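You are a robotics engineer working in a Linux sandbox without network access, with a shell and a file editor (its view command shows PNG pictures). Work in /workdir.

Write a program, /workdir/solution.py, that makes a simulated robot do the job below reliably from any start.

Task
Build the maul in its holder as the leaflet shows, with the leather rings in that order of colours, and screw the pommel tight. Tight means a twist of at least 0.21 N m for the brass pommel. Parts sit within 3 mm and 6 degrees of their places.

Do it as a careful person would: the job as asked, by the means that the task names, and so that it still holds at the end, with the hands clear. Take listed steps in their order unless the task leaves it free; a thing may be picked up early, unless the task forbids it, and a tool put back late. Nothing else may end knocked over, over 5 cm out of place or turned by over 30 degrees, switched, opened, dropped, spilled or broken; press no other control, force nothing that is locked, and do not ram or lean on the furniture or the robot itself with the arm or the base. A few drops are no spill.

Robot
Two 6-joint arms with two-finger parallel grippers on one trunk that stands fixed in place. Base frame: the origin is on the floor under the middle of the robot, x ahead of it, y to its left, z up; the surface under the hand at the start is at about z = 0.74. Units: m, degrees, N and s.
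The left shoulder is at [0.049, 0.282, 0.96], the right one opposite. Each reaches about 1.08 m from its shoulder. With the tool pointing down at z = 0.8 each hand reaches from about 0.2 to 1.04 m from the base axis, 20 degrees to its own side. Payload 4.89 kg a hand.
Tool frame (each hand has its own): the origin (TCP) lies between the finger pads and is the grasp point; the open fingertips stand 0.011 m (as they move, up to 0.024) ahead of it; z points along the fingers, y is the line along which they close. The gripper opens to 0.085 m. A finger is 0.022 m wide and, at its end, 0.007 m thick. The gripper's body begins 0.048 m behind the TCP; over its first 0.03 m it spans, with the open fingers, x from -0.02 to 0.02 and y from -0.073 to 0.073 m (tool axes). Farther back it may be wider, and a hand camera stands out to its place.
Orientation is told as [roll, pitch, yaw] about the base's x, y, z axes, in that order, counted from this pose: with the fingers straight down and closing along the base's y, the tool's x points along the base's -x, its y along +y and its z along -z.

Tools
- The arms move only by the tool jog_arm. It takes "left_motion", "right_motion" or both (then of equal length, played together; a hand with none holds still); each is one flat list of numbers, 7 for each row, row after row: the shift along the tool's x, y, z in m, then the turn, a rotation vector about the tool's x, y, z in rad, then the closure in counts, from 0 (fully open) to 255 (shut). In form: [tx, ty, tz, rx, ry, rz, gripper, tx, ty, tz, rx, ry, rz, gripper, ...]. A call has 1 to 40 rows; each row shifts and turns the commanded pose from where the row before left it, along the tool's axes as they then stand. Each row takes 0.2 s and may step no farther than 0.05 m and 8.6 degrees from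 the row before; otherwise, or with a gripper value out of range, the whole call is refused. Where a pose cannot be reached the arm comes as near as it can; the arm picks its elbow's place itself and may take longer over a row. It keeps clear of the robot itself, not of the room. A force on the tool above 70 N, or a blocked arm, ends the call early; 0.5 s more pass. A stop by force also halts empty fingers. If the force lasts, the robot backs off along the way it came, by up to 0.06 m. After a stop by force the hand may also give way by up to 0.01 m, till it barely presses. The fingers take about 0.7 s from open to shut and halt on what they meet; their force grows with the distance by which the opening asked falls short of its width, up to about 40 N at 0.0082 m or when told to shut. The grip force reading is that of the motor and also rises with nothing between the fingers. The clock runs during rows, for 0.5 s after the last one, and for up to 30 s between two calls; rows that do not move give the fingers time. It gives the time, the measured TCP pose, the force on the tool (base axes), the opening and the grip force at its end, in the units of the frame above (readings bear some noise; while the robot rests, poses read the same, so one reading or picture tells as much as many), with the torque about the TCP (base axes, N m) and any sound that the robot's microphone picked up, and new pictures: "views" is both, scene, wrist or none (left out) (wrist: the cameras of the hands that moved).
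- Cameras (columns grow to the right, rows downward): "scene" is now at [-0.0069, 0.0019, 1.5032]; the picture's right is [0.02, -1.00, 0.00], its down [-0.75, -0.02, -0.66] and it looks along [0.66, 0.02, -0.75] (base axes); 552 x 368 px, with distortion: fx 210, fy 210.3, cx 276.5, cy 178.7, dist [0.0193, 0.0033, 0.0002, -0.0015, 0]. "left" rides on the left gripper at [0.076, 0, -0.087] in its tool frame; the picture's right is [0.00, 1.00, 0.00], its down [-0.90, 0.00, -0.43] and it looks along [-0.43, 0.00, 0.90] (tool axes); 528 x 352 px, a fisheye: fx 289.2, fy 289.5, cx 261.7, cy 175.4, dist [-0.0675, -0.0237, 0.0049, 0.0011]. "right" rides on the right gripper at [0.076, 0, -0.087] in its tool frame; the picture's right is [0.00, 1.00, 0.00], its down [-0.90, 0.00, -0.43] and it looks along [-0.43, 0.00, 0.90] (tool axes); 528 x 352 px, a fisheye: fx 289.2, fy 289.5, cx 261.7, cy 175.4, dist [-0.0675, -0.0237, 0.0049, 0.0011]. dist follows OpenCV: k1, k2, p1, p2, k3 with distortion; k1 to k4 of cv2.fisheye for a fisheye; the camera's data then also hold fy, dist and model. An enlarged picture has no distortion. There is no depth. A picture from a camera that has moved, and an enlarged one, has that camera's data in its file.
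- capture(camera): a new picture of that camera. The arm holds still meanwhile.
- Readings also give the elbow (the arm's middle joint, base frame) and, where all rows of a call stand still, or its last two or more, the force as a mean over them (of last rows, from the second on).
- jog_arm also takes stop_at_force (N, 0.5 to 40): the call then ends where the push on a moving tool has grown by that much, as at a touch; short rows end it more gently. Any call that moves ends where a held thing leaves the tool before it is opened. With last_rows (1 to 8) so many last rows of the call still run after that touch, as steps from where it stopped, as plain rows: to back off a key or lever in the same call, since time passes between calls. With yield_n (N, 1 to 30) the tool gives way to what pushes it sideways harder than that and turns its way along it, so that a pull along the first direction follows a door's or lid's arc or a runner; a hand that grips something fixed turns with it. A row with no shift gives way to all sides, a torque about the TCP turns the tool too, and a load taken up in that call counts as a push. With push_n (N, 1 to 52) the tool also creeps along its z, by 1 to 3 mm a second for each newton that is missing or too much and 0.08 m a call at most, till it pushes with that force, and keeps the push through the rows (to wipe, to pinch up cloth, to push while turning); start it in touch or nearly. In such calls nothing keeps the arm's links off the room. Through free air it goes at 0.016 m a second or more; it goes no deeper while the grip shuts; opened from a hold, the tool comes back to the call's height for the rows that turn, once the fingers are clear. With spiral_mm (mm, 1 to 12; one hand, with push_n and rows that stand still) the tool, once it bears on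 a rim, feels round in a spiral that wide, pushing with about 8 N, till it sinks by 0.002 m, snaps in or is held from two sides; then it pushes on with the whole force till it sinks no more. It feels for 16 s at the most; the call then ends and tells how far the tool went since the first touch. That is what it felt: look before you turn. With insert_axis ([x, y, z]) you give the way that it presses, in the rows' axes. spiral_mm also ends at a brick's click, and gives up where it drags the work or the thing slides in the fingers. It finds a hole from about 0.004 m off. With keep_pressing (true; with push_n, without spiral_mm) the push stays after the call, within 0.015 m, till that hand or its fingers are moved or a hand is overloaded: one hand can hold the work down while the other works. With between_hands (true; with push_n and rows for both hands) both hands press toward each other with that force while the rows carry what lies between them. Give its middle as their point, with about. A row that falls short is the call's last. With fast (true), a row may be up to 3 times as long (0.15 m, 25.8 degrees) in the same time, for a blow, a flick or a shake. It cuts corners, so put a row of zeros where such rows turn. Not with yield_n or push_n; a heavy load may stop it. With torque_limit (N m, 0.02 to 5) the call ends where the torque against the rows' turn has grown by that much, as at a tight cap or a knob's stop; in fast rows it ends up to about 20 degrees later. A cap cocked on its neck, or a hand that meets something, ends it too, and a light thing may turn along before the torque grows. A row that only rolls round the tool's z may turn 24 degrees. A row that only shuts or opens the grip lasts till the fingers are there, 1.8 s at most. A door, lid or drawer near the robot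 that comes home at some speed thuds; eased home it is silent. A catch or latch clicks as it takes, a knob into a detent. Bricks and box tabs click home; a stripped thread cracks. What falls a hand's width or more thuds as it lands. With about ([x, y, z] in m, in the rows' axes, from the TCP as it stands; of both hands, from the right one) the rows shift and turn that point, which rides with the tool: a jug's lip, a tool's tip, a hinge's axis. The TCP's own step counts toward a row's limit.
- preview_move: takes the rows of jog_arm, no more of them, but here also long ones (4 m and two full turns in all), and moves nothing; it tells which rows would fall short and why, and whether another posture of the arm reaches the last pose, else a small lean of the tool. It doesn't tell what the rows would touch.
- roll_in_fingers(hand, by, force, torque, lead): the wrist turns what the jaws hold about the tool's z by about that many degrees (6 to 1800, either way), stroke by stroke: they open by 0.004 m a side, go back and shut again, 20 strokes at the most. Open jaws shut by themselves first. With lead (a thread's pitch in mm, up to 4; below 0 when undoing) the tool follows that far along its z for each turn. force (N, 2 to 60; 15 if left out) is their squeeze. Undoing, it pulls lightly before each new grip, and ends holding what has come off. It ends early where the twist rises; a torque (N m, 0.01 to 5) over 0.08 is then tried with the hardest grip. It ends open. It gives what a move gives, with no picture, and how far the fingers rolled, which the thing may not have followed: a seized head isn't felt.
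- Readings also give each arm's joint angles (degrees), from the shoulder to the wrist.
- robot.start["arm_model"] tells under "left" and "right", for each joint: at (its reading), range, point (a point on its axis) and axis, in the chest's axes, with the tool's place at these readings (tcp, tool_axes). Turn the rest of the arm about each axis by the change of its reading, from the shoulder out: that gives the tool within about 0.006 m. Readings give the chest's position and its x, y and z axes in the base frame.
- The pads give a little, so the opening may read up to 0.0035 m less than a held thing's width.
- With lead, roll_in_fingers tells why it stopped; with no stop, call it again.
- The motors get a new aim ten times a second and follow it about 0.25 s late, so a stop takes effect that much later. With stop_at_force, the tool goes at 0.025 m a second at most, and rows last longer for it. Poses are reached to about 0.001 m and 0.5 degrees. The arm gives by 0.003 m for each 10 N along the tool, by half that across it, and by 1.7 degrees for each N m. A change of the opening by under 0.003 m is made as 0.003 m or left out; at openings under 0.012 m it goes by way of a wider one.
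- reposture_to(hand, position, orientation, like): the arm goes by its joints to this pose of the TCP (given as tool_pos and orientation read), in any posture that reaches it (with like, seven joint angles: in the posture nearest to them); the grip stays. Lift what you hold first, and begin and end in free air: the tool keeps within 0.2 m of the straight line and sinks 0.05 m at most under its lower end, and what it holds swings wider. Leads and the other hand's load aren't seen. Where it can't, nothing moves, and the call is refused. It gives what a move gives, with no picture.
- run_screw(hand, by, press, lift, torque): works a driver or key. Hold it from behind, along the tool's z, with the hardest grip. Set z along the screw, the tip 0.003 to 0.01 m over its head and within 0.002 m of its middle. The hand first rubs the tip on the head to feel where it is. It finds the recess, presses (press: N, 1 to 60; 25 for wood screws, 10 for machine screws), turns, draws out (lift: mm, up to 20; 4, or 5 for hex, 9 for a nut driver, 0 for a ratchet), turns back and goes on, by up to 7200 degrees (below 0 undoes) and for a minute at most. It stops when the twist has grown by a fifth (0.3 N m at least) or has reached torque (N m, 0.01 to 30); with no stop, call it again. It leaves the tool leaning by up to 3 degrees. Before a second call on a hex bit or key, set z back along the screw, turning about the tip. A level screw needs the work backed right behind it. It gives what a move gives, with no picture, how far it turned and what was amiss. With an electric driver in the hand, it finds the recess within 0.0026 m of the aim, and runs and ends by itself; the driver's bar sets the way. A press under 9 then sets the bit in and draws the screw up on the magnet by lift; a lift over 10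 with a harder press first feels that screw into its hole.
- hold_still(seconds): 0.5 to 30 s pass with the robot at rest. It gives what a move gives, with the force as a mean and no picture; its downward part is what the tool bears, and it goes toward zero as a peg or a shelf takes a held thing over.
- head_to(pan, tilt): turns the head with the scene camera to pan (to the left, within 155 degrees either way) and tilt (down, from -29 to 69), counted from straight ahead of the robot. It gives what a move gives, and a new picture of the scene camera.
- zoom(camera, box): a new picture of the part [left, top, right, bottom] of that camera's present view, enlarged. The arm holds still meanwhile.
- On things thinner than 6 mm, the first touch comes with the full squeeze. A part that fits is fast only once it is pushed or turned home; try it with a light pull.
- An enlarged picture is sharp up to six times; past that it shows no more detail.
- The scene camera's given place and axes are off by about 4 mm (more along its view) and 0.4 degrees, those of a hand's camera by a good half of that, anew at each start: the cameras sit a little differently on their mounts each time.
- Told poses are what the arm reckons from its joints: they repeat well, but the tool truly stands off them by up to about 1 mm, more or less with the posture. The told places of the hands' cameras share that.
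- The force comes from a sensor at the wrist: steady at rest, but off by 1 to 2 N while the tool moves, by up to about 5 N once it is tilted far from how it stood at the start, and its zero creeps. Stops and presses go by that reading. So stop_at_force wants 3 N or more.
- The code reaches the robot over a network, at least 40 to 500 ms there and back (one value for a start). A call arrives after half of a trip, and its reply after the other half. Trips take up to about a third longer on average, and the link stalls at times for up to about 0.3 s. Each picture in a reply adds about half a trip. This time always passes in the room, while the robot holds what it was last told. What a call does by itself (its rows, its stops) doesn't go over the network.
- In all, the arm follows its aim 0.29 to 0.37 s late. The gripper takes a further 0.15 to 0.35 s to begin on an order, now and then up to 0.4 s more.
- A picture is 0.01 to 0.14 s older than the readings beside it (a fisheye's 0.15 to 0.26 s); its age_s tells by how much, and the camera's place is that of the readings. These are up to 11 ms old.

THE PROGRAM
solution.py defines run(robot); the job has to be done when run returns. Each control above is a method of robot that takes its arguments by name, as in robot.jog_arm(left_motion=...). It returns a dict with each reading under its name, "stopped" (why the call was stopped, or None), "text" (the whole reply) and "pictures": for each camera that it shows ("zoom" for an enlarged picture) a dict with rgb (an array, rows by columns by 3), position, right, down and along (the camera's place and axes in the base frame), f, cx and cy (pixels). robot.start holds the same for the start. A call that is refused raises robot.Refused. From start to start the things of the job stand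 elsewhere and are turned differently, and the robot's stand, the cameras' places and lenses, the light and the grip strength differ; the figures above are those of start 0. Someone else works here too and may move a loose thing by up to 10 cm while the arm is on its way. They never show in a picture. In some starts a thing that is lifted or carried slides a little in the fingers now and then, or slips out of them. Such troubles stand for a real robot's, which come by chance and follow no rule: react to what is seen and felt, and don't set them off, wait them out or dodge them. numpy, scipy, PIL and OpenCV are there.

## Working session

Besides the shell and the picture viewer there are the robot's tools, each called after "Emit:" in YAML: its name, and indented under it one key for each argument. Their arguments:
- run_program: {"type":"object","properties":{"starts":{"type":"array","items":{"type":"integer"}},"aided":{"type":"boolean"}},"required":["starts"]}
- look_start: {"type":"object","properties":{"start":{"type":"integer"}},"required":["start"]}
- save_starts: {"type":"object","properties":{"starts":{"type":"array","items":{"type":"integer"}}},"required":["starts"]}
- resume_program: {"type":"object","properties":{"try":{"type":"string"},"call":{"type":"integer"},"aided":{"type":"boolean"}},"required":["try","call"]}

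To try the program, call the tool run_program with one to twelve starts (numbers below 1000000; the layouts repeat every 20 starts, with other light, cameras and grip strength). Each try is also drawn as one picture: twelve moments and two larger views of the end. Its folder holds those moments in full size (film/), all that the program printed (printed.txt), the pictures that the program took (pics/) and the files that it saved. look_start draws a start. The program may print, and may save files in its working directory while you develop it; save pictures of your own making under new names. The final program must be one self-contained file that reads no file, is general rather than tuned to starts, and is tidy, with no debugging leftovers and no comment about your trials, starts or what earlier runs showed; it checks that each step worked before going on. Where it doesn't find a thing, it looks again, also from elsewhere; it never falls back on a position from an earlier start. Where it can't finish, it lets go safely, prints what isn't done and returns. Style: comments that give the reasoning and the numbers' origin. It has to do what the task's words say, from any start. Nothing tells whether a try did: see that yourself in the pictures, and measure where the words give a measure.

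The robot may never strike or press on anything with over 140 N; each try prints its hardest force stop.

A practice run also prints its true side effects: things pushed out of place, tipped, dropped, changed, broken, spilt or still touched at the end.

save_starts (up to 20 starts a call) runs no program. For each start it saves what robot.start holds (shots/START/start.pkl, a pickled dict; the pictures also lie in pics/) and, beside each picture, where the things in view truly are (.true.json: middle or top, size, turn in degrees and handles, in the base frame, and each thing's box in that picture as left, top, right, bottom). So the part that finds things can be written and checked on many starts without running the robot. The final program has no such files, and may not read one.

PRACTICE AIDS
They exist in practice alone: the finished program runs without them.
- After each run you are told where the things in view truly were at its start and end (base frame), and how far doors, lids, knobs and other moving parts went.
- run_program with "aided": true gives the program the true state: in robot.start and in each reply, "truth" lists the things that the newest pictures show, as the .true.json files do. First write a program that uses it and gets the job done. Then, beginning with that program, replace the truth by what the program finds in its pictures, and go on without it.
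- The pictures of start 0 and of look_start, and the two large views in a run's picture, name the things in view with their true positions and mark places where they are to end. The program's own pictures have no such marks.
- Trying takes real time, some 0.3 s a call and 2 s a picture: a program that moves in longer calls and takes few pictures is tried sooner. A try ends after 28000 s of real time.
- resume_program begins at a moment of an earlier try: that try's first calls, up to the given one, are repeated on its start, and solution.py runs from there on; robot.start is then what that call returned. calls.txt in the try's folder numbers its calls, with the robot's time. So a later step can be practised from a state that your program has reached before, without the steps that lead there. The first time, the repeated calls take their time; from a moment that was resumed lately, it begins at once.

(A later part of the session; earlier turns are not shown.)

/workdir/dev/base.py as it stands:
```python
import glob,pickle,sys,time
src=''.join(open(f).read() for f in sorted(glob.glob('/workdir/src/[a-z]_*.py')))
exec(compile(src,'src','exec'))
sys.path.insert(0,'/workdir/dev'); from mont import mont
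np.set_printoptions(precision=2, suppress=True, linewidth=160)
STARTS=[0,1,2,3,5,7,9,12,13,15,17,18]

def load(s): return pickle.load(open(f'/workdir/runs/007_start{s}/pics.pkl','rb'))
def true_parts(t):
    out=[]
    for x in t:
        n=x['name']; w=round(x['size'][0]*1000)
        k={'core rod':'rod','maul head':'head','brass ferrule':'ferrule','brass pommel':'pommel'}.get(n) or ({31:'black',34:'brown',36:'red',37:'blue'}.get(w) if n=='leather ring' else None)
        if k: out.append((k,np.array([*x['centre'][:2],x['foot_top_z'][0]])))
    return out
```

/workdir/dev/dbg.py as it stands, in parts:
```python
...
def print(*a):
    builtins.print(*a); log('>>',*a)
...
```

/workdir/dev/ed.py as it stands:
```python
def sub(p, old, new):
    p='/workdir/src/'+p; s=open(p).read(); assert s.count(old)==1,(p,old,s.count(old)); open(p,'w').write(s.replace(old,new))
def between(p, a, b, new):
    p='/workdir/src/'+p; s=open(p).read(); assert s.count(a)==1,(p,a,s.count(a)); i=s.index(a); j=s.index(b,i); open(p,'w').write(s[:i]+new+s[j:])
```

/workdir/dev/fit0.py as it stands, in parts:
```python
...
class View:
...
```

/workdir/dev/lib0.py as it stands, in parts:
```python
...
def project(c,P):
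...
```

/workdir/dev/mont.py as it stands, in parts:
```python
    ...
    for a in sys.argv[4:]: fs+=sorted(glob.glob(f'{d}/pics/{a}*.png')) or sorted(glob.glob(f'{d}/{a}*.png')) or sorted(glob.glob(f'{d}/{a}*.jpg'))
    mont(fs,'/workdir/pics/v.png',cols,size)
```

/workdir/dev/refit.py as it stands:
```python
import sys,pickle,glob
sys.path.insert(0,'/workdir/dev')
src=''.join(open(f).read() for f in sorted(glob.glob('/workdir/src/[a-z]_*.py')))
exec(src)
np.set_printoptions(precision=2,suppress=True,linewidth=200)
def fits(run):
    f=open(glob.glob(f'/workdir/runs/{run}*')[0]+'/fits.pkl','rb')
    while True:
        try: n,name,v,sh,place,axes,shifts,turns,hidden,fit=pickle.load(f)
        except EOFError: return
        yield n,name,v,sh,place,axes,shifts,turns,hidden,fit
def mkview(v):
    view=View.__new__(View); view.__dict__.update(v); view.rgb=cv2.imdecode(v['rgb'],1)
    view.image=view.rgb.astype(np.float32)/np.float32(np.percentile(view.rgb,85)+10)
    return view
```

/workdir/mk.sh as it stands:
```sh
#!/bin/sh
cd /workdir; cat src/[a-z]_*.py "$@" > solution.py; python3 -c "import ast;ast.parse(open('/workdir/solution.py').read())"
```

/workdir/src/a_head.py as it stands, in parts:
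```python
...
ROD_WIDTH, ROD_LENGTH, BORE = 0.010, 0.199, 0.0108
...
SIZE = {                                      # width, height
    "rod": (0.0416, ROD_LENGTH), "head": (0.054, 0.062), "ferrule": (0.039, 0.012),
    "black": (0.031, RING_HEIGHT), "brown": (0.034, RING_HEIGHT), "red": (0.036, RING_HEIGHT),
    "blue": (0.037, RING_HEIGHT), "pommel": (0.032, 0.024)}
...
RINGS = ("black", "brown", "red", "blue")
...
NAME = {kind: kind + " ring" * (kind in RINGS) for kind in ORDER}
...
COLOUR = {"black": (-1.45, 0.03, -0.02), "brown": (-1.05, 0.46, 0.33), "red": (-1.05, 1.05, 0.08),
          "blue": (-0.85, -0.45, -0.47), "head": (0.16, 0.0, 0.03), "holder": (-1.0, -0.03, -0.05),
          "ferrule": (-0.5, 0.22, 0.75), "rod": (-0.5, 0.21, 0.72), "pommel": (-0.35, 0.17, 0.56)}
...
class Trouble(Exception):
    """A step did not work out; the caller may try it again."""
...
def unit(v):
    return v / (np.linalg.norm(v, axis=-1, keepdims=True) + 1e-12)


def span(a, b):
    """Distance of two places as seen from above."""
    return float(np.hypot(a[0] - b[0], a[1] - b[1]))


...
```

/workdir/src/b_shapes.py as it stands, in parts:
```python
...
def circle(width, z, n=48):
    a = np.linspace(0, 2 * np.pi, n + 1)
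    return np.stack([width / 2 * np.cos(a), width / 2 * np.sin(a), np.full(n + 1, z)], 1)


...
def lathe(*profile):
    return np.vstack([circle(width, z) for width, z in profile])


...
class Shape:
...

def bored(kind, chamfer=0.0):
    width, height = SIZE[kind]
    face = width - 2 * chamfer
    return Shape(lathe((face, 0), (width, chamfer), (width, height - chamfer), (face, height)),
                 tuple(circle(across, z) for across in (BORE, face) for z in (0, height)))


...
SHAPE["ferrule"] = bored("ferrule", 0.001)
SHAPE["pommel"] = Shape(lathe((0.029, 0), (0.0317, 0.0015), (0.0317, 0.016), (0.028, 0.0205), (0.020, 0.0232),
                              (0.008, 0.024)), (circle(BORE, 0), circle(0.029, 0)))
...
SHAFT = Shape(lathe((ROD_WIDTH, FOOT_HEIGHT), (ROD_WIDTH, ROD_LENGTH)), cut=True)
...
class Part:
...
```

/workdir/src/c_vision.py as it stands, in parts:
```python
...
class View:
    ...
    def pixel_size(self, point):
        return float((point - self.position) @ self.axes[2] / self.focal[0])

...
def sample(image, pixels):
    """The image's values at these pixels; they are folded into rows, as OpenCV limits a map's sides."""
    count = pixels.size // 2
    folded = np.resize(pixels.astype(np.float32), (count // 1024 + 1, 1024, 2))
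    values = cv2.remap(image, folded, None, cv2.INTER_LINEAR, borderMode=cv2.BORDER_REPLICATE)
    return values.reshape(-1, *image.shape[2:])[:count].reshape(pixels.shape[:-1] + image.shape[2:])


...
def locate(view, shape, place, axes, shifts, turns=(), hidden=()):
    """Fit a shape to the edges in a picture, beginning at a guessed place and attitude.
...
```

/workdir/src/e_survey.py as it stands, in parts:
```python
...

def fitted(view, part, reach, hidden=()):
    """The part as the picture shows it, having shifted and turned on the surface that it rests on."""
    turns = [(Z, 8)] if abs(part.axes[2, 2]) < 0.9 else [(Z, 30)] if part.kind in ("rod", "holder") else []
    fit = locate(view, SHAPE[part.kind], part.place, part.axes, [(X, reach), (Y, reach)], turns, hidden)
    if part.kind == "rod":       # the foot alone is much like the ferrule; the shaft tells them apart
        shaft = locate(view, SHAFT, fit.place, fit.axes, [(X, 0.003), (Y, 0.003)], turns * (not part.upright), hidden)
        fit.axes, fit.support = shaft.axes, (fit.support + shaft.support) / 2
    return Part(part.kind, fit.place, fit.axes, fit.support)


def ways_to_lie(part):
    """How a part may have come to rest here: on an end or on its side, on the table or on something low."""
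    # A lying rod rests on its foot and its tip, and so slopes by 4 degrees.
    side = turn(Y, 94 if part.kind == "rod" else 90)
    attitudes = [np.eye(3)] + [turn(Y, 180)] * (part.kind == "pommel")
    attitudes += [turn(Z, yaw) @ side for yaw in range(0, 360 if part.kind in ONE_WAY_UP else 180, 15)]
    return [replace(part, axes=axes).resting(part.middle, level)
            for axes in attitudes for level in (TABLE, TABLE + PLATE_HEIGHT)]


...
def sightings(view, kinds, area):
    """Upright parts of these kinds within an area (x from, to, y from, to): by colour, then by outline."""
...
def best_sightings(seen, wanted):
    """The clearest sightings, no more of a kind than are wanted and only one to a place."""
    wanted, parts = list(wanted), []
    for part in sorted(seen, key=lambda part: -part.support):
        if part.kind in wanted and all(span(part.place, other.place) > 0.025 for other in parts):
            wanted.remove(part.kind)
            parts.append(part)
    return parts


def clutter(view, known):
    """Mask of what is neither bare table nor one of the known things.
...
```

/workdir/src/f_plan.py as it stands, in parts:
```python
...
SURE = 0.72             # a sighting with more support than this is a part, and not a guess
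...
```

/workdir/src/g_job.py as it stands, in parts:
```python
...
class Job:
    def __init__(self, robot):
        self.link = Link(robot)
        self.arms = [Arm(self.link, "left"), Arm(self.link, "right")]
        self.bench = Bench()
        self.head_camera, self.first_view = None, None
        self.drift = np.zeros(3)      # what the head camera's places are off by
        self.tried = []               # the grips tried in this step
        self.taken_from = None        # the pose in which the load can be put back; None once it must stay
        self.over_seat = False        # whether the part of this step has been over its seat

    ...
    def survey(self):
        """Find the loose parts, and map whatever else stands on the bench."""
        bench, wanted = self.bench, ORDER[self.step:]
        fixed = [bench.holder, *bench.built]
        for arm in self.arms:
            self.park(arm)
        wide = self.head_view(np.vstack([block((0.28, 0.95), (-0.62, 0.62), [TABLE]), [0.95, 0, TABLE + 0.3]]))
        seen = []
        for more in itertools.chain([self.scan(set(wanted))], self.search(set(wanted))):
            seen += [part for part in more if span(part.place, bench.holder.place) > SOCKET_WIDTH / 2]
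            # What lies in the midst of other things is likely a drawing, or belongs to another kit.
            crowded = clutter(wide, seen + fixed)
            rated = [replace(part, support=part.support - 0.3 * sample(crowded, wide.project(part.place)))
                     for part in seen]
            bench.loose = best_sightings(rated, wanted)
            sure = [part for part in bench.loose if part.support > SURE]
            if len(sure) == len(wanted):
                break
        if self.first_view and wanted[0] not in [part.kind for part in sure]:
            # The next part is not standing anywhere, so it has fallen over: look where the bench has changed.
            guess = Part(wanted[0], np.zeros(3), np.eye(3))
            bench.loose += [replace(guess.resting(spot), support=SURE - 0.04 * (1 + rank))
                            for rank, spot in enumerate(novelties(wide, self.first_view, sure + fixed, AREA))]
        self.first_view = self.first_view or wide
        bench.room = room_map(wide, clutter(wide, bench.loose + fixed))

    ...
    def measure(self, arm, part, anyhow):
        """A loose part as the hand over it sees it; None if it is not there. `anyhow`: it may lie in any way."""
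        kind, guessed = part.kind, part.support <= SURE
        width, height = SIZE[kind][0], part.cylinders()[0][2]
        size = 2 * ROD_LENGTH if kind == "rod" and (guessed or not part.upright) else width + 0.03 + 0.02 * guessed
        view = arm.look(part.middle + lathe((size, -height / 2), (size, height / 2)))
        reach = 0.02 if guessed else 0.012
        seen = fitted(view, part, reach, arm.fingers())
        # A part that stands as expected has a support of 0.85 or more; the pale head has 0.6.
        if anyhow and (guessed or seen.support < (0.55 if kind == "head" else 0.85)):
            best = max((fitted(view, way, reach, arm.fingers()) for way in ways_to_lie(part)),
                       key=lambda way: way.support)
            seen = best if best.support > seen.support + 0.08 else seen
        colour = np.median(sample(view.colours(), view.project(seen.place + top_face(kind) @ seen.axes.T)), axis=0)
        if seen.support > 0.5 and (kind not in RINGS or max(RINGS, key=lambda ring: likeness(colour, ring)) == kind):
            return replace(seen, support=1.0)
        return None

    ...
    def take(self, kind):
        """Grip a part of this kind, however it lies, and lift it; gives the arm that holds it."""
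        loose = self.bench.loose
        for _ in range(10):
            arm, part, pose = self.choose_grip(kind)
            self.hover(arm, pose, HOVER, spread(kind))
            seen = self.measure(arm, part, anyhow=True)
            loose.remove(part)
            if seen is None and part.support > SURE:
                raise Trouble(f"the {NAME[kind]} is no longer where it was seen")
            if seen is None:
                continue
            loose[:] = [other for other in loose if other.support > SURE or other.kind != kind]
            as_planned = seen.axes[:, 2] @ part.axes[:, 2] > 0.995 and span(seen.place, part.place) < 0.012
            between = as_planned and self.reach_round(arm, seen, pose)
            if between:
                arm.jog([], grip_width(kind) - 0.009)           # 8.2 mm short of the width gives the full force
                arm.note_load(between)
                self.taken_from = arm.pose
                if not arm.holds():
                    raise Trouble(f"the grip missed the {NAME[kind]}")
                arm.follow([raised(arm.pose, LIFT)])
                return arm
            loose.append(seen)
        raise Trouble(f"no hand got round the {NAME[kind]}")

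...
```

```bash
cd /workdir; cat runs/017_start7/log.txt | cut -c1-210 | sed -n '/take pommel/,$p' | awk '!/fit/ || $4>0.6' | head -110
```

```text
-- take pommel
#187 491.0 jog_ r [ 499.8 -181.   852.3] [-0.1, 0.2, 44.9] F [0.0, 0.6, 1.0] T [-0.07, 0.0, -0.01] w 0.0464 0.1   
   fit331 pommel sup 0.89 at [ 501.97 -181.03  740.  ] d [2.31 0.25 0.  ] rot [0. 0. 0.]
#189 496.1 jog_ r [ 501.3 -180.6  767.4] [-0.1, 0.1, 44.9] F [0.3, 0.8, 0.7] T [-0.11, 0.04, 0.0] w 0.0464 0.0 {'stop_at_force': 6.0}  
   fit332 pommel sup 0.84 at [ 501.92 -180.78  740.  ] d [-0.05  0.25  0.  ] rot [0. 0. 0.]
#191 498.9 jog_ r [ 501.3 -180.6  767.5] [-0.1, 0.1, 44.9] F [0.01, 0.72, 0.81] T [-0.14, 0.0, 0.0] w 0.0312 38.5   
#192 500.3 jog_ r [ 501.5 -180.7  807.5] [0.0, 0.1, 44.9] F [0.2, 0.0, -1.9] T [0.01, 0.02, -0.02] w 0.0312 39.1   
-- thread right
#193 503.2 jog_ r [ 565.3 -156.1 1008.7] [-0.2, 0.0, 44.9] F [0.0, 0.6, -0.9] T [-0.06, -0.01, -0.05] w 0.0207 0.1  stopped in row 10 (right hand): the held thing left the tool ['heard: thud']
>> Step 13, pommel: the right arm fell short: stopped in row 10 (right hand): the held thing left the tool; the commanded pose is now the measured one.
#194 505.2 jog_ r [ 564.9 -156.  1050.5] [-0.2, -0.1, 44.9] F [0.1, 0.4, 0.0] T [-0.06, -0.01, -0.02] w 0.046 0.0   
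-- survey
#195 508.6 jog_ l [ 520.3  440.2 1118.3] [-0.2, -0.1, -0.1] F [0.1, -0.3, 0.1] T [0.07, 0.0, 0.01] w 0.0452 0.1   
#196 511.3 jog_ r [ 519.  -440.2 1119.6] [-0.2, -0.3, 0.0] F [-0.4, 1.3, -0.1] T [-0.19, -0.06, -0.01] w 0.046 0.0   
   seen pommel(896,-293)1.00 pommel(731,-214)0.77 pommel(731,-214)0.78
   seen pommel(716,264)0.69 pommel(720,414)0.69
-- take pommel
#200 516.2 jog_ r [ 730.9 -214.   853. ] [0.1, -0.2, 44.9] F [-0.9, 0.5, 0.2] T [-0.07, -0.12, -0.02] w 0.046 0.1   
   fit336 pommel sup 0.71 at [ 728.11 -210.89  764.  ] d [-2.47  3.28  0.  ] rot [0. 0. 0.]
#202 530.4 jog_ r [ 519.7 -439.8 1120.1] [0.1, 0.2, 0.2] F [-0.3, 0.9, -0.8] T [-0.11, -0.07, -0.01] w 0.046 0.1   
#203 538.4 jog_ l [ 727.7 -197.   852.1] [0.0, 45.1, 89.8] F [-0.47, 1.36, 0.93] T [0.0, -0.01, 0.05] w 0.0452 0.1   
   fit386 pommel sup 0.96 at [ 728.51 -211.29  764.  ] d [ 0.4 -0.4  0. ] rot [0. 0. 0.]
#205 543.5 jog_ l [ 728.3 -197.2  767.9] [-0.1, 45.1, 89.8] F [-0.8, 1.6, 1.2] T [-0.06, -0.04, 0.1] w 0.0452 0.1 {'stop_at_force': 6.0}  
   fit387 pommel sup 0.98 at [ 728.04 -211.23  764.  ] d [-0.46  0.07  0.  ] rot [0. 0. 0.]
#207 546.4 jog_ l [ 728.4 -197.2  767.8] [-0.1, 45.1, 89.8] F [-0.68, 1.54, 0.95] T [-0.08, -0.05, 0.1] w 0.0304 40.0   
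#208 547.8 jog_ l [ 728.3 -197.3  808.1] [0.0, 45.0, 89.8] F [-0.6, 1.4, -0.6] T [-0.06, -0.04, 0.06] w 0.0304 39.8   
-- set_down left
#209 555.7 jog_ l [ 479.9 -136.1  809.9] [0.0, -44.7, 90.1] F [0.63, 1.5, -3.77] T [0.0, 0.04, 0.04] w 0.0304 39.3   
#210 562.2 jog_ l [ 480.2 -136.   769.4] [0.0, -44.8, 90.1] F [0.5, 1.4, -0.7] T [0.08, 0.05, 0.04] w 0.0304 39.6 {'stop_at_force': 4.0} stopped in row 29 (left hand): FORCE 
#211 564.4 jog_ l [ 480.  -136.3  816.4] [0.0, -44.7, 90.1] F [0.3, 1.3, -2.4] T [0.15, 0.03, -0.01] w 0.046 0.0   
-- take pommel
#212 568.9 jog_ l [ 519.5  439.5 1120.5] [0.0, 0.2, 0.1] F [-0.3, -0.4, -0.1] T [0.05, -0.03, 0.0] w 0.046 0.1   
#213 572.9 jog_ r [ 478.4 -104.8  855.8] [0.3, 45.0, 90.6] F [1.0, -1.8, -0.6] T [0.09, 0.04, -0.06] w 0.046 0.1   
   fit388 pommel sup 0.93 at [ 480.34 -132.5   756.04] d [ 0.47 -0.27  0.  ] rot [-0.    0.   -0.07]
#215 578.1 jog_ r [ 480.6 -106.2  771.3] [0.3, 45.0, 90.5] F [1.1, -2.0, -0.8] T [0.13, 0.08, -0.06] w 0.046 0.1 {'stop_at_force': 6.0}  
   fit389 pommel sup 0.90 at [ 480.42 -132.52  756.04] d [ 0.09 -0.02  0.  ] rot [ 0.   -0.    0.06]
#217 581.2 jog_ r [ 480.5 -106.2  771.3] [0.3, 45.0, 90.5] F [1.02, -2.07, -0.75] T [0.12, 0.1, -0.09] w 0.0304 39.3   
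#218 582.6 jog_ r [ 480.4 -106.7  811.8] [0.2, 44.8, 90.5] F [0.9, -1.6, -3.2] T [-0.02, 0.03, -0.07] w 0.0304 39.4   
-- set_down right
#219 588.8 jog_ r [479.  -15.3 806.6] [-0.2, -44.9, 90.4] F [0.2, 0.7, -0.6] T [-0.1, 0.03, -0.02] w 0.0304 39.2   
#220 595.7 jog_ r [479.4 -14.9 766.5] [-0.1, -44.9, 90.3] F [-0.6, 1.5, 1.8] T [-0.25, -0.03, -0.06] w 0.0304 39.8 {'stop_at_force': 4.0} stopped in row 31 (right hand): FORCE 
#221 598.1 jog_ r [479.2 -15.  808.7] [-0.1, -44.8, 90.3] F [-0.6, 0.9, 0.6] T [-0.08, -0.03, -0.12] w 0.046 0.0   
-- take pommel
#222 606.2 jog_ r [ 520.4 -440.6 1119.8] [0.0, 0.1, 0.1] F [0.13, 0.17, -0.02] T [-0.11, 0.1, 0.0] w 0.046 0.0   
#223 610.3 jog_ l [478.7   0.3 852.4] [0.0, 0.0, -45.0] F [0.0, 0.0, 0.1] T [0.02, 0.0, 0.01] w 0.046 0.1   
   fit390 pommel sup 0.74 at [480.04   0.49 740.  ] d [0.81 0.14 0.  ] rot [0. 0. 0.]
   fit391 pommel sup 0.72 at [480.04   0.49 740.  ] d [0.81 0.13 0.  ] rot [0. 0. 0.]
#225 623.9 jog_ l [480.    0.2 767.7] [0.0, 0.0, -44.9] F [-0.2, -0.2, 0.3] T [0.03, -0.04, 0.01] w 0.046 0.1 {'stop_at_force': 6.0}  
   fit443 pommel sup 0.85 at [480.01   0.37 740.  ] d [-0.03 -0.12  0.  ] rot [0. 0. 0.]
#227 626.8 jog_ l [480.1   0.2 767.7] [0.1, 0.0, -44.9] F [-0.22, -0.31, 0.44] T [0.05, -0.04, 0.01] w 0.0315 39.7   
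#228 628.2 jog_ l [479.9   0.4 807.7] [0.0, 0.0, -44.9] F [0.3, -0.2, -1.6] T [0.03, 0.04, -0.01] w 0.0315 39.3   
-- thread left
#229 631.3 jog_ l [ 650.8  -70.7 1014.7] [0.0, 0.0, -44.9] F [-0.3, 0.3, -1.2] T [-0.05, -0.04, -0.01] w 0.0315 39.5   
#230 635.5 jog_ r [ 566.  -155.6  981.5] [0.2, -35.8, 45.1] F [0.8, 0.9, 0.9] T [-0.1, 0.12, -0.03] w 0.0752 0.0   
   fit444 pommel sup 0.97 at [648.17 -71.98 985.43] d [-2.6  -1.72 -1.37] rot [0.08 0.08 0.  ]
   fit445 other sup 0.90 at [650.25 -70.08 950.86] d [-0.48  0.65 -0.14] rot [0. 0. 0.]
   fit446 pommel sup 0.96 at [650.29 -69.95 986.23] d [-0.04 -0.13  0.8 ] rot [0. 0. 0.]
   fit447 other sup 0.95 at [650.23 -70.9  951.09] d [-0.5  -0.16  0.09] rot [0. 0. 0.]
#233 640.5 jog_ l [650.4 -71.  975.6] [0.0, 0.0, -44.9] F [-0.5, 0.2, 0.7] T [-0.01, -0.05, 0.02] w 0.0315 39.3 {'stop_at_force': 5.0} stopped in row 14 (left hand): FORCE 
-- run_down left
   fit448 pommel sup 0.94 at [647.36 -72.45 947.48] d [-3.37 -1.72  4.98] rot [0. 0. 0.]
#235 643.6 jog_ l [650.2 -70.8 975.1] [-0.1, -0.1, 165.4] F [-0.5, 0.0, 0.8] T [0.05, 0.04, 0.03] w 0.0315 39.6 {'torque_limit': 0.1}  
#236 648.4 jog_ l [650.2 -70.8 974.8] [0.2, 0.1, 135.0] F [0.0, 0.1, 0.3] T [-0.02, -0.01, 0.0] w 0.0401 0.1   
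#237 650.9 jog_ l [650.4 -70.8 974.8] [-0.1, -0.2, 134.9] F [0.25, 0.2, 0.24] T [0.0, 0.0, 0.0] w 0.0315 23.7   
#238 656.5 jog_ l [650.4 -71.  973.1] [-0.1, 0.0, 165.4] F [-0.1, 0.9, -0.1] T [0.02, -0.09, 0.04] w 0.0315 23.9 {'torque_limit': 0.1}  
#239 661.3 jog_ l [650.2 -71.2 973.1] [0.1, 0.0, 135.2] F [-0.3, -0.2, -0.1] T [0.01, -0.03, 0.01] w 0.0401 0.1   
#240 664.0 jog_ l [650.4 -71.  973.2] [0.1, 0.0, 135.2] F [-0.01, -0.02, -0.08] T [0.04, 0.0, 0.01] w 0.0315 23.3   
#241 669.2 jog_ l [650.3 -70.7 971.9] [0.1, 0.0, 165.6] F [0.1, -0.5, 0.3] T [0.11, -0.02, 0.02] w 0.0315 23.8 {'torque_limit': 0.1}  
#242 674.0 jog_ l [650.2 -70.7 971.9] [-0.2, 0.0, 135.0] F [0.0, 0.1, 0.0] T [-0.02, 0.0, 0.01] w 0.0401 0.1   
#243 676.5 jog_ l [650.3 -70.6 972. ] [-0.2, 0.0, 135.0] F [0.1, 0.32, -0.03] T [-0.05, -0.01, 0.01] w 0.0315 23.4   
#244 680.9 jog_ l [650.2 -70.6 970.8] [-0.2, -0.1, 165.5] F [0.0, 0.5, 0.1] T [0.03, -0.01, 0.03] w 0.0312 24.3 {'torque_limit': 0.1}  
#245 685.7 jog_ l [650.1 -70.7 970.5] [0.2, 0.1, 135.1] F [-0.1, -0.2, 0.1] T [0.03, -0.01, 0.01] w 0.0401 0.0   
#246 688.2 jog_ l [650.2 -70.6 970.5] [0.2, 0.1, 135.0] F [0.24, 0.01, 0.25] T [0.06, 0.01, 0.01] w 0.0312 23.6   
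#247 693.4 jog_ l [650.4 -70.9 969.3] [0.0, 0.0, 165.9] F [-0.3, 0.4, 0.2] T [-0.02, -0.06, 0.03] w 0.0312 23.5 {'torque_limit': 0.1}  
#248 698.2 jog_ l [650.3 -70.9 969.3] [0.2, -0.1, 135.0] F [-0.3, 0.3, -0.4] T [-0.04, -0.04, 0.0] w 0.0401 0.0   
#249 700.7 jog_ l [650.5 -70.8 969.4] [0.2, -0.1, 135.0] F [0.07, 0.61, -0.27] T [-0.05, -0.04, 0.01] w 0.0312 23.1   
#250 706.3 jog_ l [650.2 -71.  967.6] [-0.1, 0.0, 165.5] F [0.4, 0.2, 0.1] T [0.02, 0.08, 0.02] w 0.0312 23.7 {'torque_limit': 0.1}  
#251 711.1 jog_ l [650.2 -71.1 967.6] [0.1, -0.1, 135.1] F [0.4, 0.1, 0.1] T [-0.01, 0.05, -0.01] w 0.0409 0.1   
#252 713.6 jog_ l [650.3 -70.9 967.6] [0.1, -0.1, 135.1] F [0.56, 0.48, 0.01] T [-0.01, 0.04, -0.01] w 0.0312 23.3   
#253 718.8 jog_ l [650.4 -70.6 966.5] [0.0, -0.1, 165.1] F [0.8, 0.4, 3.2] T [0.01, 0.03, 0.04] w 0.0312 23.9 {'torque_limit': 0.1}  
#254 723.6 jog_ l [650.3 -70.8 965.9] [-0.3, 0.1, 135.5] F [0.0, 0.1, 0.0] T [-0.02, -0.01, 0.0] w 0.0409 0.1   
#255 726.1 jog_ l [650.4 -70.7 966. ] [-0.3, 0.1, 135.5] F [0.04, 0.09, 0.03] T [0.02, -0.01, 0.01] w 0.0312 23.1   
#256 727.5 jog_ l [650.2 -70.9 965.8] [0.0, -0.1, 90.6] F [-0.6, -0.1, -0.6] T [-0.01, -0.03, -0.2] w 0.0304 21.5 {'torque_limit': 0.1} stopped in row 3 (left hand): the torque grew by the amount asked 
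   fit449 pommel sup 1.00 at [649.26 -70.8  938.04] d [-1.47 -0.06 -4.46] rot [0. 0. 0.]
-- tighten left
#258 730.4 jog_ l [650.2 -71.  965.8] [-0.1, -0.1, 16.7] F [0.0, 0.1, -0.1] T [0.01, -0.01, 0.01] w 0.0401 0.0   
#259 732.2 jog_ l [650.2 -70.9 965.8] [-0.1, -0.2, 16.8] F [-0.21, 0.48, -0.2] T [0.0, -0.04, 0.01] w 0.0315 34.7   
#260 733.4 jog_ l [650.2 -70.8 965.8] [-0.1, -0.2, 12.6] F [-0.5, 0.9, 0.0] T [-0.05, -0.04, 0.07] w 0.0315 34.7   
#261 734.6 jog_ l [650.1 -70.6 965.8] [-0.1, -0.1, 9.0] F [-0.1, 0.3, 0.3] T [0.06, 0.03, 0.16] w 0.0315 34.6   
#262 735.8 jog_ l [650.1 -70.4 965.8] [-0.1, -0.1, 5.0] F [-0.5, 0.2, 0.0] T [0.05, -0.04, 0.17] w 0.0315 34.5   
#263 737.0 jog_ l [650.1 -70.3 965.7] [-0.1, -0.1, 0.9] F [-0.4, 0.1, 0.1] T [0.06, -0.05, 0.1] w 0.0312 34.0   
#264 738.2 jog_ l [650.1 -70.1 965.8] [-0.1, -0.1, -3.3] F [0.3, 0.4, -0.3] T [0.01, 0.06, -0.01] w 0.0308 33.2   
#265 740.1 jog_ l [650.2 -70.5 965.9] [0.0, -0.1, -7.3] F [0.0, 0.3, -0.1] T [0.04, 0.02, 0.1] w 0.0304 39.1   
#266 741.3 jog_ l [650.2 -70.4 965.9] [0.0, -0.1, -11.0] F [0.1, 0.8, -0.1] T [-0.01, 0.03, 0.22] w 0.0304 39.2   
#267 742.5 jog_ l [650.2 -70.3 965.8] [0.0, -0.1, -14.8] F [0.0, 0.2, -0.1] T [0.04, -0.01, 0.25] w 0.0304 38.9   
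#268 743.7 jog_ l [650.2 -70.2 965.8] [0.0, -0.1, -18.8] F [-0.4, 0.0, 0.6] T [0.04, -0.05, 0.31] w 0.0304 39.7   
>> The pommel took a twist of 0.30 N m.
#269 745.9 jog_ l [ 649.9  -70.7 1006.8] [-0.1, -0.1, -19.4] F [-0.6, -0.4, -0.7] T [0.06, -0.08, -0.01] w 0.046 0.2   
-- is_on_rod right
   fit450 pommel sup 0.90 at [649.02 -70.65 937.96] d [-1.71  0.09  0.46] rot [0. 0. 0.]
>> The maul is built and its pommel is tight.
#271 750.0 jog_ l [ 522.2  439.7 1121. ] [0.1, -0.1, -0.4] F [0.0, -0.2, -0.4] T [0.04, -0.03, 0.01] w 0.046 0.2   
#272 752.6 jog_ r [ 520.9 -440.6 1120.8] [0.1, 0.0, 0.2] F [-0.5, 0.9, 0.7] T [-0.11, -0.06, -0.02] w 0.0752 0.1   
```

```bash
cd /workdir; cat dev/ed.py; cat dev/p1.py | head -50; ls dev
```

```text
def sub(p, old, new):
    p='/workdir/src/'+p; s=open(p).read(); assert s.count(old)==1,(p,old,s.count(old)); open(p,'w').write(s.replace(old,new))
def between(p, a, b, new):
    p='/workdir/src/'+p; s=open(p).read(); assert s.count(a)==1,(p,a,s.count(a)); i=s.index(a); j=s.index(b,i); open(p,'w').write(s[:i]+new+s[j:])
exec(open('/workdir/dev/base.py').read())
class R: start=pickle.load(open('/workdir/shots/0/start.pkl','rb'))
def setarm(a,pose):
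    j=a.solve(pose,a.joints); assert j is not None,pose
    r=a.link.readings; r[a.name+'_tool_pos']=pose[:3]; r[a.name+'_orientation']=[0,-pose[4],(pose[3]+180)%360-180]; r[a.name+'_joint angles']=np.insert(j,2,0)
NOTE=[]
def follow(a,poses,opening=None):
    if a.load and len(poses)>1: NOTE.append('h%d'%(1000*(poses[0][2] if len(poses)>4 else a.position[2])-740))
    for p in poses: setarm(a,p)
    if opening: a.link.readings[a.name+'_grip_width']=opening
    if a.is_at(park_pose(a)): NOTE.append('P')
Arm.follow=follow
def bench(s):
    d=load(s); seen=[]
    for i,area in enumerate([(0.55,0.93,-0.02,0.45),(0.55,0.93,-0.45,0.02),(0.28,0.58,-0.02,0.45),(0.28,0.58,-0.45,0.02)]):
        seen+=sightings(View(d[f't{i}']),list(COLOUR),area)
    v=View(d['wide']); cr=clutter(v,seen)
    parts=best_sightings([replace(p,support=p.support-0.3*sample(cr,v.project(p.place))) for p in seen],ORDER+['holder'])
    J=Job(R); b=J.bench; b.room=room_map(v,clutter(v,parts)); b.holder=[p for p in parts if p.kind=='holder'][0]; b.loose=[p for p in parts if p.kind!='holder']
    return J,b
for s in STARTS:
    J,b=bench(s)
    for a in J.arms: setarm(a,park_pose(a))
    out=[]; t0=time.time(); low=min(p.support for p in b.loose)
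    for k in ORDER:
        J.tried=[]; NOTE.clear()
        try:
            a,p,pose=J.choose_grip(k); o=J.other(a)
            kn,un=b.clearance(a.spheres(a.solve(pose,a.joints),spread(k)),but=p)
            J.hover(a,pose,HOVER,spread(k)); setarm(a,pose); a.link.readings[a.name+'_grip_width']=grip_width(k); b.loose.remove(p); a.note_load(p); setarm(a,raised(pose,LIFT))
            J.travel(a,a.pose_for(b.holder.place+Z*0.034 if k=='rod' else J.tip+Z*ABOVE_TIP,station_yaw(a))); J.watch(o)
            out.append(f"{k[:3]}{a.name[0].upper()}{pose[3]:.0f}/{pose[4]:.0f}"+(f"({kn*1000:.0f},{un*1000:.0f})" if min(kn,un)<0.008 else '')+''.join(NOTE))
        except Trouble as t: out.append(f'[{k}: {t}]')
        a.load=None; setarm(a,J.post(a)); b.built.append(Part(k,b.seat(J.step),np.eye(3)))
    print(s,f'{low:.2f}',' '.join(out),round(time.time()-t0),flush=True)
base.py
cal.pkl
cal1.py
cal2.py
cal3.py
calf.pkl
dbg.py
e1.py
e2.py
e3.py
e4.py
e5.py
e6.py
e7.py
e8.py
ed.py
fit0.py
geo.py
k1.py
lib0.py
lib1.py
mont.py
p1.py
p2.py
p3.py
r1.py
refit.py
s1.py
s2.py
s3.py
s4.py
slides.py
src_v1
```

```bash
cd /workdir; cat > /tmp/e.py <<'E'
import sys; sys.path.insert(0,'/workdir/dev')
from ed import *
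between('e_survey.py','def fitted(','def ways_to_lie','''def fitted(view, part, reach, hidden=()):
    """The part as the picture shows it, having shifted and turned on the surface that it rests on."""
    turns = [(Z, 8)] if abs(part.axes[2, 2]) < 0.9 else [(Z, 30)] if part.kind in ("rod", "holder") else []
    sight = unit(part.middle - view.position)
    fit = locate(view, SHAPE[part.kind], part.place, part.axes, [(X, reach), (Y, reach), (sight, 0.004)], turns, hidden)
    # Blur and the camera's error change the apparent distance by up to 3 mm. More than that speaks against the fit.
    farther = (fit.place[2] - part.place[2]) / sight[2]
    seen = Part(part.kind, fit.place - sight * farther, fit.axes, fit.support - 50 * max(0.0, abs(farther) - 0.003))
    if part.kind == "rod":       # the foot alone is much like the ferrule; the shaft tells them apart
        shaft = locate(view, SHAFT, seen.place, seen.axes, [(X, 0.003), (Y, 0.003)], turns * (not part.upright), hidden)
        seen.axes, seen.support = shaft.axes, (seen.support + shaft.support) / 2
    if part.kind == "head":      # a fifth of its outline is lost against the equally pale table
        seen.support = min(1.0, seen.support / 0.8)
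    return seen


''')
between('b_shapes.py','def bored(','SHAPE["pommel"]','''def bored(kind, chamfer=0.0, less=0.0):
    width, height = SIZE[kind][0] - less, SIZE[kind][1]
    face = width - 2 * chamfer
    return Shape(lathe((face, 0), (width, chamfer), (width, height - chamfer), (face, height)),
                 tuple(circle(across, z) for across in (BORE, face) for z in (0, height)))


SHAPE = {kind: bored(kind, less=0.0004) for kind in RINGS}        # blur eats that much of a dark thing's width
SHAPE["head"] = bored("head", 0.0025)
SHAPE["ferrule"] = bored("ferrule", 0.001)
''')
sub('g_job.py','''        # A part that stands as expected has a support of 0.85 or more; the pale head has 0.6.
        if anyhow and (guessed or seen.support < (0.55 if kind == "head" else 0.85)):''','''        if anyhow and (guessed or seen.support < 0.8):          # one that lies as expected has 0.8 or more''')
E
python3 /tmp/e.py; cat > dev/r2.py <<'E'
exec(open('/workdir/dev/refit.py').read())
for run in sys.argv[1:]:
  last=None; out=[]
  for n,name,v,sh,place,axes,shifts,turns,hidden,fit in fits(run):
    if name in SHAPE and (abs(place[2]-0.74)<1e-4 or name=='holder') and axes[2,2]>0.99 and shifts[0][0][0]==1 and shifts[0][1]>0.01:
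        key=(name,tuple(np.round(v['position'],4)))
        if key==last: continue
        last=key
        f=fitted(mkview(v),Part(name,place,axes),shifts[0][1],hidden)
        out.append(f"{name[:3]}{f.support:.2f}")
  print(run,' '.join(out))
E
python3 dev/r2.py 017_start2 017_start7 016_start4 016_start5 016_start6 016_start8 016_start9 016_start10
cat > dev/s5.py <<'E'
exec(open('/workdir/dev/base.py').read())
for s in STARTS:
    d=load(s); seen=[]
    for i,area in enumerate([(0.55,0.93,-0.02,0.45),(0.55,0.93,-0.45,0.02),(0.28,0.58,-0.02,0.45),(0.28,0.58,-0.45,0.02)]):
        seen+=sightings(View(d[f't{i}']),list(COLOUR),area)
    v=View(d['wide']); cr=clutter(v,seen)
    tp=true_parts(d['truth']) if 'truth' in d else []
    good=[];bad=[]
    for p in seen:
        r=p.support-0.3*sample(cr,v.project(p.place))
        (good if p.kind=='holder' or any(k==p.kind and span(q,p.place)<0.02 for k,q in tp) else bad).append(f'{p.kind[:3]}{r:.2f}')
    print(s,' '.join(good),'| FALSE',' '.join(bad),flush=True)
E
python3 dev/s5.py
```

```text
017_start2 hol0.95 rod0.99 rod0.94 hea0.81 hea1.00 hea0.83 hea0.92 hea1.00 hea0.92 hea1.00 fer0.93 fer0.99 bla0.94 bla0.94 bla0.95 bla0.84 bro0.89 bro0.89 bro0.91 bro0.89 bro0.94 bro0.96 bro0.97 bro0.91 bro0.98 bro0.95 bro0.92 bro0.96 bro0.98 bro0.95 bro0.91 bro0.95 bro0.97 bro0.95 bro0.90 bro0.95 red0.92 red0.90 red0.92 red0.94 red0.93 red0.93 red0.89 red0.91
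017_start7 hol0.96 rod0.98 rod0.98 hea0.83 hea1.00 hea0.92 hea1.00 hea0.91 hea1.00 hea0.91 hea1.00 fer0.88 fer0.95 bla0.93 bla0.97 bro0.93 bro0.98 bro0.95 bro0.93 red0.93 red0.96 blu0.95 blu0.95 red0.92 red0.90 bro0.96 bro0.80 bro0.95 bro0.95 bla0.89 bla0.89 pom0.96 pom0.94 pom0.69 pom0.96 pom0.95
016_start4 hol0.95 rod0.98 hea0.91 hea0.94 fer0.91 bla0.89 bro0.94 bro0.89 red0.91 blu0.96 red0.92 bro0.91 bro0.93 bla0.92 pom0.96
016_start5 hol0.95 rod0.98 hea0.64 fer0.87 bla0.95 bro0.93 bro0.96 red0.88 blu0.94 red0.94 bro0.94 bro0.94 bla0.92 pom0.95
016_start6 hol0.96 rod0.96 rod0.97 hea0.89 fer0.90 bla0.91 bro0.89 bro0.96 red0.92 blu0.91 red0.95 bro0.96 bro0.94 bla0.94 pom0.94
016_start8 
016_start9 hol0.96 rod0.98 hea0.92 fer0.94 fer0.98 bla0.84 bro0.88 bro0.90 red0.89 blu0.92 red0.95 bro0.96 bro0.95 bla0.85 pom0.97
016_start10 hol0.96 rod0.97 hea0.94 fer0.95 bla0.95 bla0.96 bro0.92 bro0.91 red0.93 blu0.92 red0.96 bro0.97 bro0.95 bla0.92 pom1.00
0 red0.98 blu0.98 hol1.00 rod0.87 bla0.93 bro0.95 bro0.97 bro0.98 blu0.98 fer0.95 pom1.00 bla0.93 bro0.93 red0.96 bro0.93 | FALSE 
1 bla0.97 bro0.98 bro0.95 red0.97 blu0.91 hol1.00 pom0.98 pom0.98 bla0.95 bro0.93 blu0.93 pom1.00 bro0.96 red0.96 blu0.93 fer0.78 rod0.95 bro0.94 bro0.94 blu0.91 rod0.93 | FALSE 
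2 bla0.77 bla0.92 red0.96 red0.98 hol0.98 rod0.94 pom1.00 bla0.94 bro0.94 bro0.93 bro0.93 bla0.80 bro0.95 red0.95 hea0.70 pom0.96 pom0.97 bla0.84 bro0.93 bro0.93 blu0.95 fer0.81 | FALSE fer0.87
3 hol0.85 blu0.83 hol0.91 fer0.96 red0.76 red0.70 bro0.88 blu0.78 rod0.93 | FALSE pom0.36 fer0.72
5 bro0.84 red0.96 red0.93 hol1.00 bro0.79 blu0.86 fer0.93 bro0.97 red0.71 hea0.87 pom1.00 bro0.93 rod0.95 | FALSE 
7 bla0.93 bro0.97 red0.95 bro0.97 red0.96 red0.95 blu0.98 hol0.95 fer0.76 rod0.92 red0.95 bla0.94 bro0.94 bro0.96 red0.96 red0.95 blu0.98 pom1.00 pom1.00 | FALSE 
9 bro0.98 red0.98 hea1.00 hol0.99 fer0.85 rod0.94 bla0.96 bro0.95 bro0.97 red0.97 blu0.98 bla0.96 bro0.94 fer0.82 | FALSE pom0.36
12 bro0.75 blu0.75 hol0.92 pom1.00 blu0.76 fer0.91 bro0.95 bro0.94 bro0.72 bro0.95 red0.84 red0.88 hea0.97 bro0.94 fer0.91 rod0.96 | FALSE pom0.45 pom0.39 fer0.75
13 bla0.71 bro0.82 blu0.90 hol1.00 bro0.79 bro0.87 fer0.97 pom1.00 pom1.00 bro0.94 red0.96 red0.97 bla0.72 bro0.90 rod0.99 | FALSE pom0.38 fer0.66
15 bro0.85 red0.86 red0.95 bro0.87 hol0.92 fer0.90 pom0.87 pom0.87 bla0.83 bro0.96 red0.94 bla0.96 bro0.96 blu0.93 fer0.81 rod0.96 pom1.00 pom1.00 | FALSE pom0.38 fer0.67
17 bla0.97 bro0.98 bro0.98 blu0.95 hol0.84 bla0.95 bro0.97 bro0.98 red0.95 blu0.95 hol0.93 fer0.80 rod0.96 pom0.93 pom0.93 hea1.00 red0.96 red0.95 hea1.00 | FALSE hea0.69 pom0.38
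18 red0.96 hol0.73 bro0.94 red0.93 bro0.95 blu0.97 | FALSE bla0.97 bro0.98 bro0.94 red0.98 fer0.66 rod0.96 bla0.94 bro0.97 fer0.87 pom0.92 pom0.92 pom0.68
```

```bash
cd /workdir; cat > /tmp/e.py <<'E'
import sys; sys.path.insert(0,'/workdir/dev')
from ed import *
between('e_survey.py','    sight = unit(part.middle - view.position)','    farther = (fit','''    sight, close = unit(part.middle - view.position), view.pixel_size(part.middle) < 0.0004
    fit = locate(view, SHAPE[part.kind], part.place, part.axes, [(X, reach), (Y, reach)] + [(sight, 0.004)] * close,
                 turns, hidden)
    # From close by, the apparent size tells the distance to about 3 mm. A greater change speaks against the fit.
''')
E
python3 /tmp/e.py; python3 dev/s5.py
```

```text
0 red0.98 blu0.98 hea0.98 hol1.00 rod0.87 bla0.94 bro0.95 bro0.97 bro0.98 blu0.98 fer0.95 pom1.00 bla0.93 bro0.93 red0.96 hea0.96 bro0.93 | FALSE fer0.73 pom0.69
1 bla0.97 bro0.98 bro0.95 red0.97 blu0.91 hea0.97 hol1.00 pom0.98 pom0.98 bla0.95 bro0.93 blu0.93 pom1.00 bro0.96 red0.96 blu0.92 fer0.91 rod0.94 bro0.93 bro0.94 blu0.91 rod0.93 | FALSE pom0.59
2 bla0.92 bla0.95 red0.96 red0.98 hol0.98 rod0.94 pom1.00 bla0.94 bro0.94 bro0.93 bro0.92 bla0.93 bro0.95 red0.95 hea0.94 pom0.95 pom0.96 bla0.92 bro0.93 bro0.93 blu0.95 fer0.94 | FALSE fer0.86
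3 bla0.92 bro0.97 bro0.96 hol1.00 bla0.96 blu0.94 hea0.94 hol0.99 fer0.96 bro0.92 red0.95 red0.95 bro0.94 red0.95 blu0.94 rod0.93 | FALSE pom0.74 fer0.71
5 bla0.96 bro0.96 red0.96 red0.95 hol1.00 bla0.70 bro0.96 blu0.98 fer0.93 bro0.98 red0.69 hea1.00 pom1.00 bla0.71 bro0.96 rod0.95 | FALSE pom0.66
7 bla0.93 bro0.97 red0.95 hea0.93 bro0.97 red0.96 red0.95 blu0.98 hol1.00 fer0.87 rod0.92 red0.95 bla0.94 bro0.94 bro0.96 red0.95 red0.95 blu0.98 pom1.00 pom1.00 | FALSE fer0.77 pom0.70
9 bro0.98 red0.98 hea1.00 hol1.00 fer0.93 rod0.95 bla0.96 bro0.95 bro0.97 red0.97 blu0.98 bla0.96 bro0.94 fer0.92 pom0.84 | FALSE pom0.36
12 bla0.96 bro0.94 blu0.94 hol1.00 pom1.00 bla0.96 blu0.95 fer0.91 bro0.95 bro0.94 bro0.95 bro0.95 red0.94 red0.95 hea1.00 bro0.94 fer0.91 rod0.96 | FALSE pom0.43 pom0.41 fer0.75
13 bla0.93 bro0.98 blu0.98 hea0.94 hol1.00 bro0.98 bro0.98 fer0.97 pom1.00 pom1.00 bro0.94 red0.96 red0.97 bla0.96 bro0.94 rod0.99 | FALSE pom0.38 fer0.68
15 bro0.97 red0.96 red0.97 hea1.00 bro0.95 hol0.92 fer0.90 pom0.94 pom0.94 bla0.96 bro0.96 red0.96 bla0.96 bro0.96 blu0.95 fer0.81 rod0.96 pom1.00 pom1.00 | FALSE pom0.38 fer0.67
17 bla0.97 bro0.98 bro0.97 blu0.95 hol1.00 bla0.95 bro0.97 bro0.98 red0.95 blu0.95 hol1.00 fer0.92 rod0.97 pom0.97 pom0.97 hea1.00 red0.96 red0.95 hea1.00 | FALSE hea0.69 fer0.83 pom0.68
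18 red0.96 hol0.87 bro0.94 red0.93 bro0.95 blu0.97 | FALSE bla0.97 bro0.98 bro0.94 red0.98 hea1.00 fer0.67 rod0.96 bla0.97 bro0.97 fer0.94 pom0.92 pom0.92 pom0.69
```

```bash
cd /workdir; cat > dev/s6.py <<'E'
exec(open('/workdir/dev/base.py').read())
tiles=[]
for s in STARTS:
    d=load(s); seen=[]
    v=View(d['wide']); tp=true_parts(d['truth'])
    for i,area in enumerate([(0.55,0.93,-0.02,0.45),(0.55,0.93,-0.45,0.02),(0.28,0.58,-0.02,0.45),(0.28,0.58,-0.45,0.02)]):
        w=View(d[f't{i}'])
        for p in sightings(w,['pommel','ferrule','head'],area):
            if s!=18 and not any(span(q,p.place)<0.02 for k,q in tp):
                u=w.project(p.middle).astype(int); im=cv2.copyMakeBorder(w.rgb[...,::-1],100,100,100,100,0)[u[1]:u[1]+200,u[0]:u[0]+200].copy()
                cv2.circle(im,(100,100),2,(0,255,0),-1); cv2.putText(im,f'{s} {p.kind} {p.support:.2f}',(2,15),0,0.5,(0,0,255),1); tiles.append(im)
while len(tiles)%6: tiles.append(tiles[0]*0)
cv2.imwrite('/workdir/pics/v.png',np.vstack([np.hstack(tiles[i:i+6]) for i in range(0,len(tiles),6)]))
E
python3 dev/s6.py
```

```text
(no output)
```

View /workdir/pics/v.png

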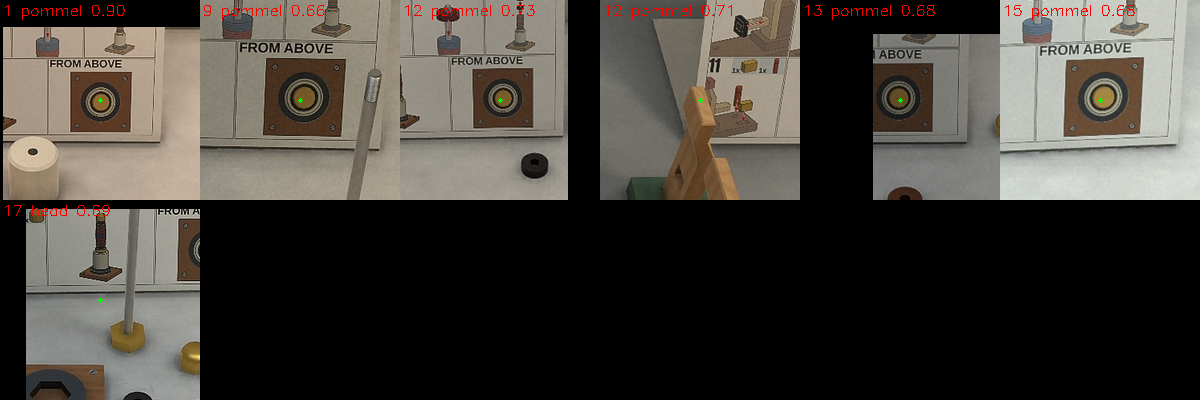

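```bash
cd /workdir; cat > /tmp/e.py <<'E'
import sys; sys.path.insert(0,'/workdir/dev')
from ed import *
sub('e_survey.py','''    for part in sorted(seen, key=lambda part: -part.support):
''','''    for part in sorted(seen, key=lambda part: (part.kind != "rod", -part.support)):     # its foot passes for a ferrule
''')
sub('g_job.py','''        self.tried = []               # the grips tried in this step
''','''        self.refuted = []             # sightings that a closer look did not bear out
        self.tried = []               # the grips tried in this step
''')
sub('g_job.py','''            rated = [replace(part, support=part.support - 0.3 * sample(crowded, wide.project(part.place)))
                     for part in seen]
''','''            rated = [replace(part, support=part.support - 0.3 * max(sample(crowded, wide.project(part.place)), any(
                old.kind == part.kind and span(old.place, part.place) < 0.005 for old in self.refuted))) for part in seen]
''')
sub('g_job.py','''            if seen is None and part.support > SURE:
                raise Trouble(f"the {NAME[kind]} is no longer where it was seen")
            if seen is None:
                continue
''','''            if seen is None:
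                self.refuted.append(part)
                if part.support > SURE:
                    raise Trouble(f"the {NAME[kind]} is no longer where it was seen")
                continue
''')
E
python3 /tmp/e.py; ./mk.sh dev/dbg.py
```

```text
(no output)
```

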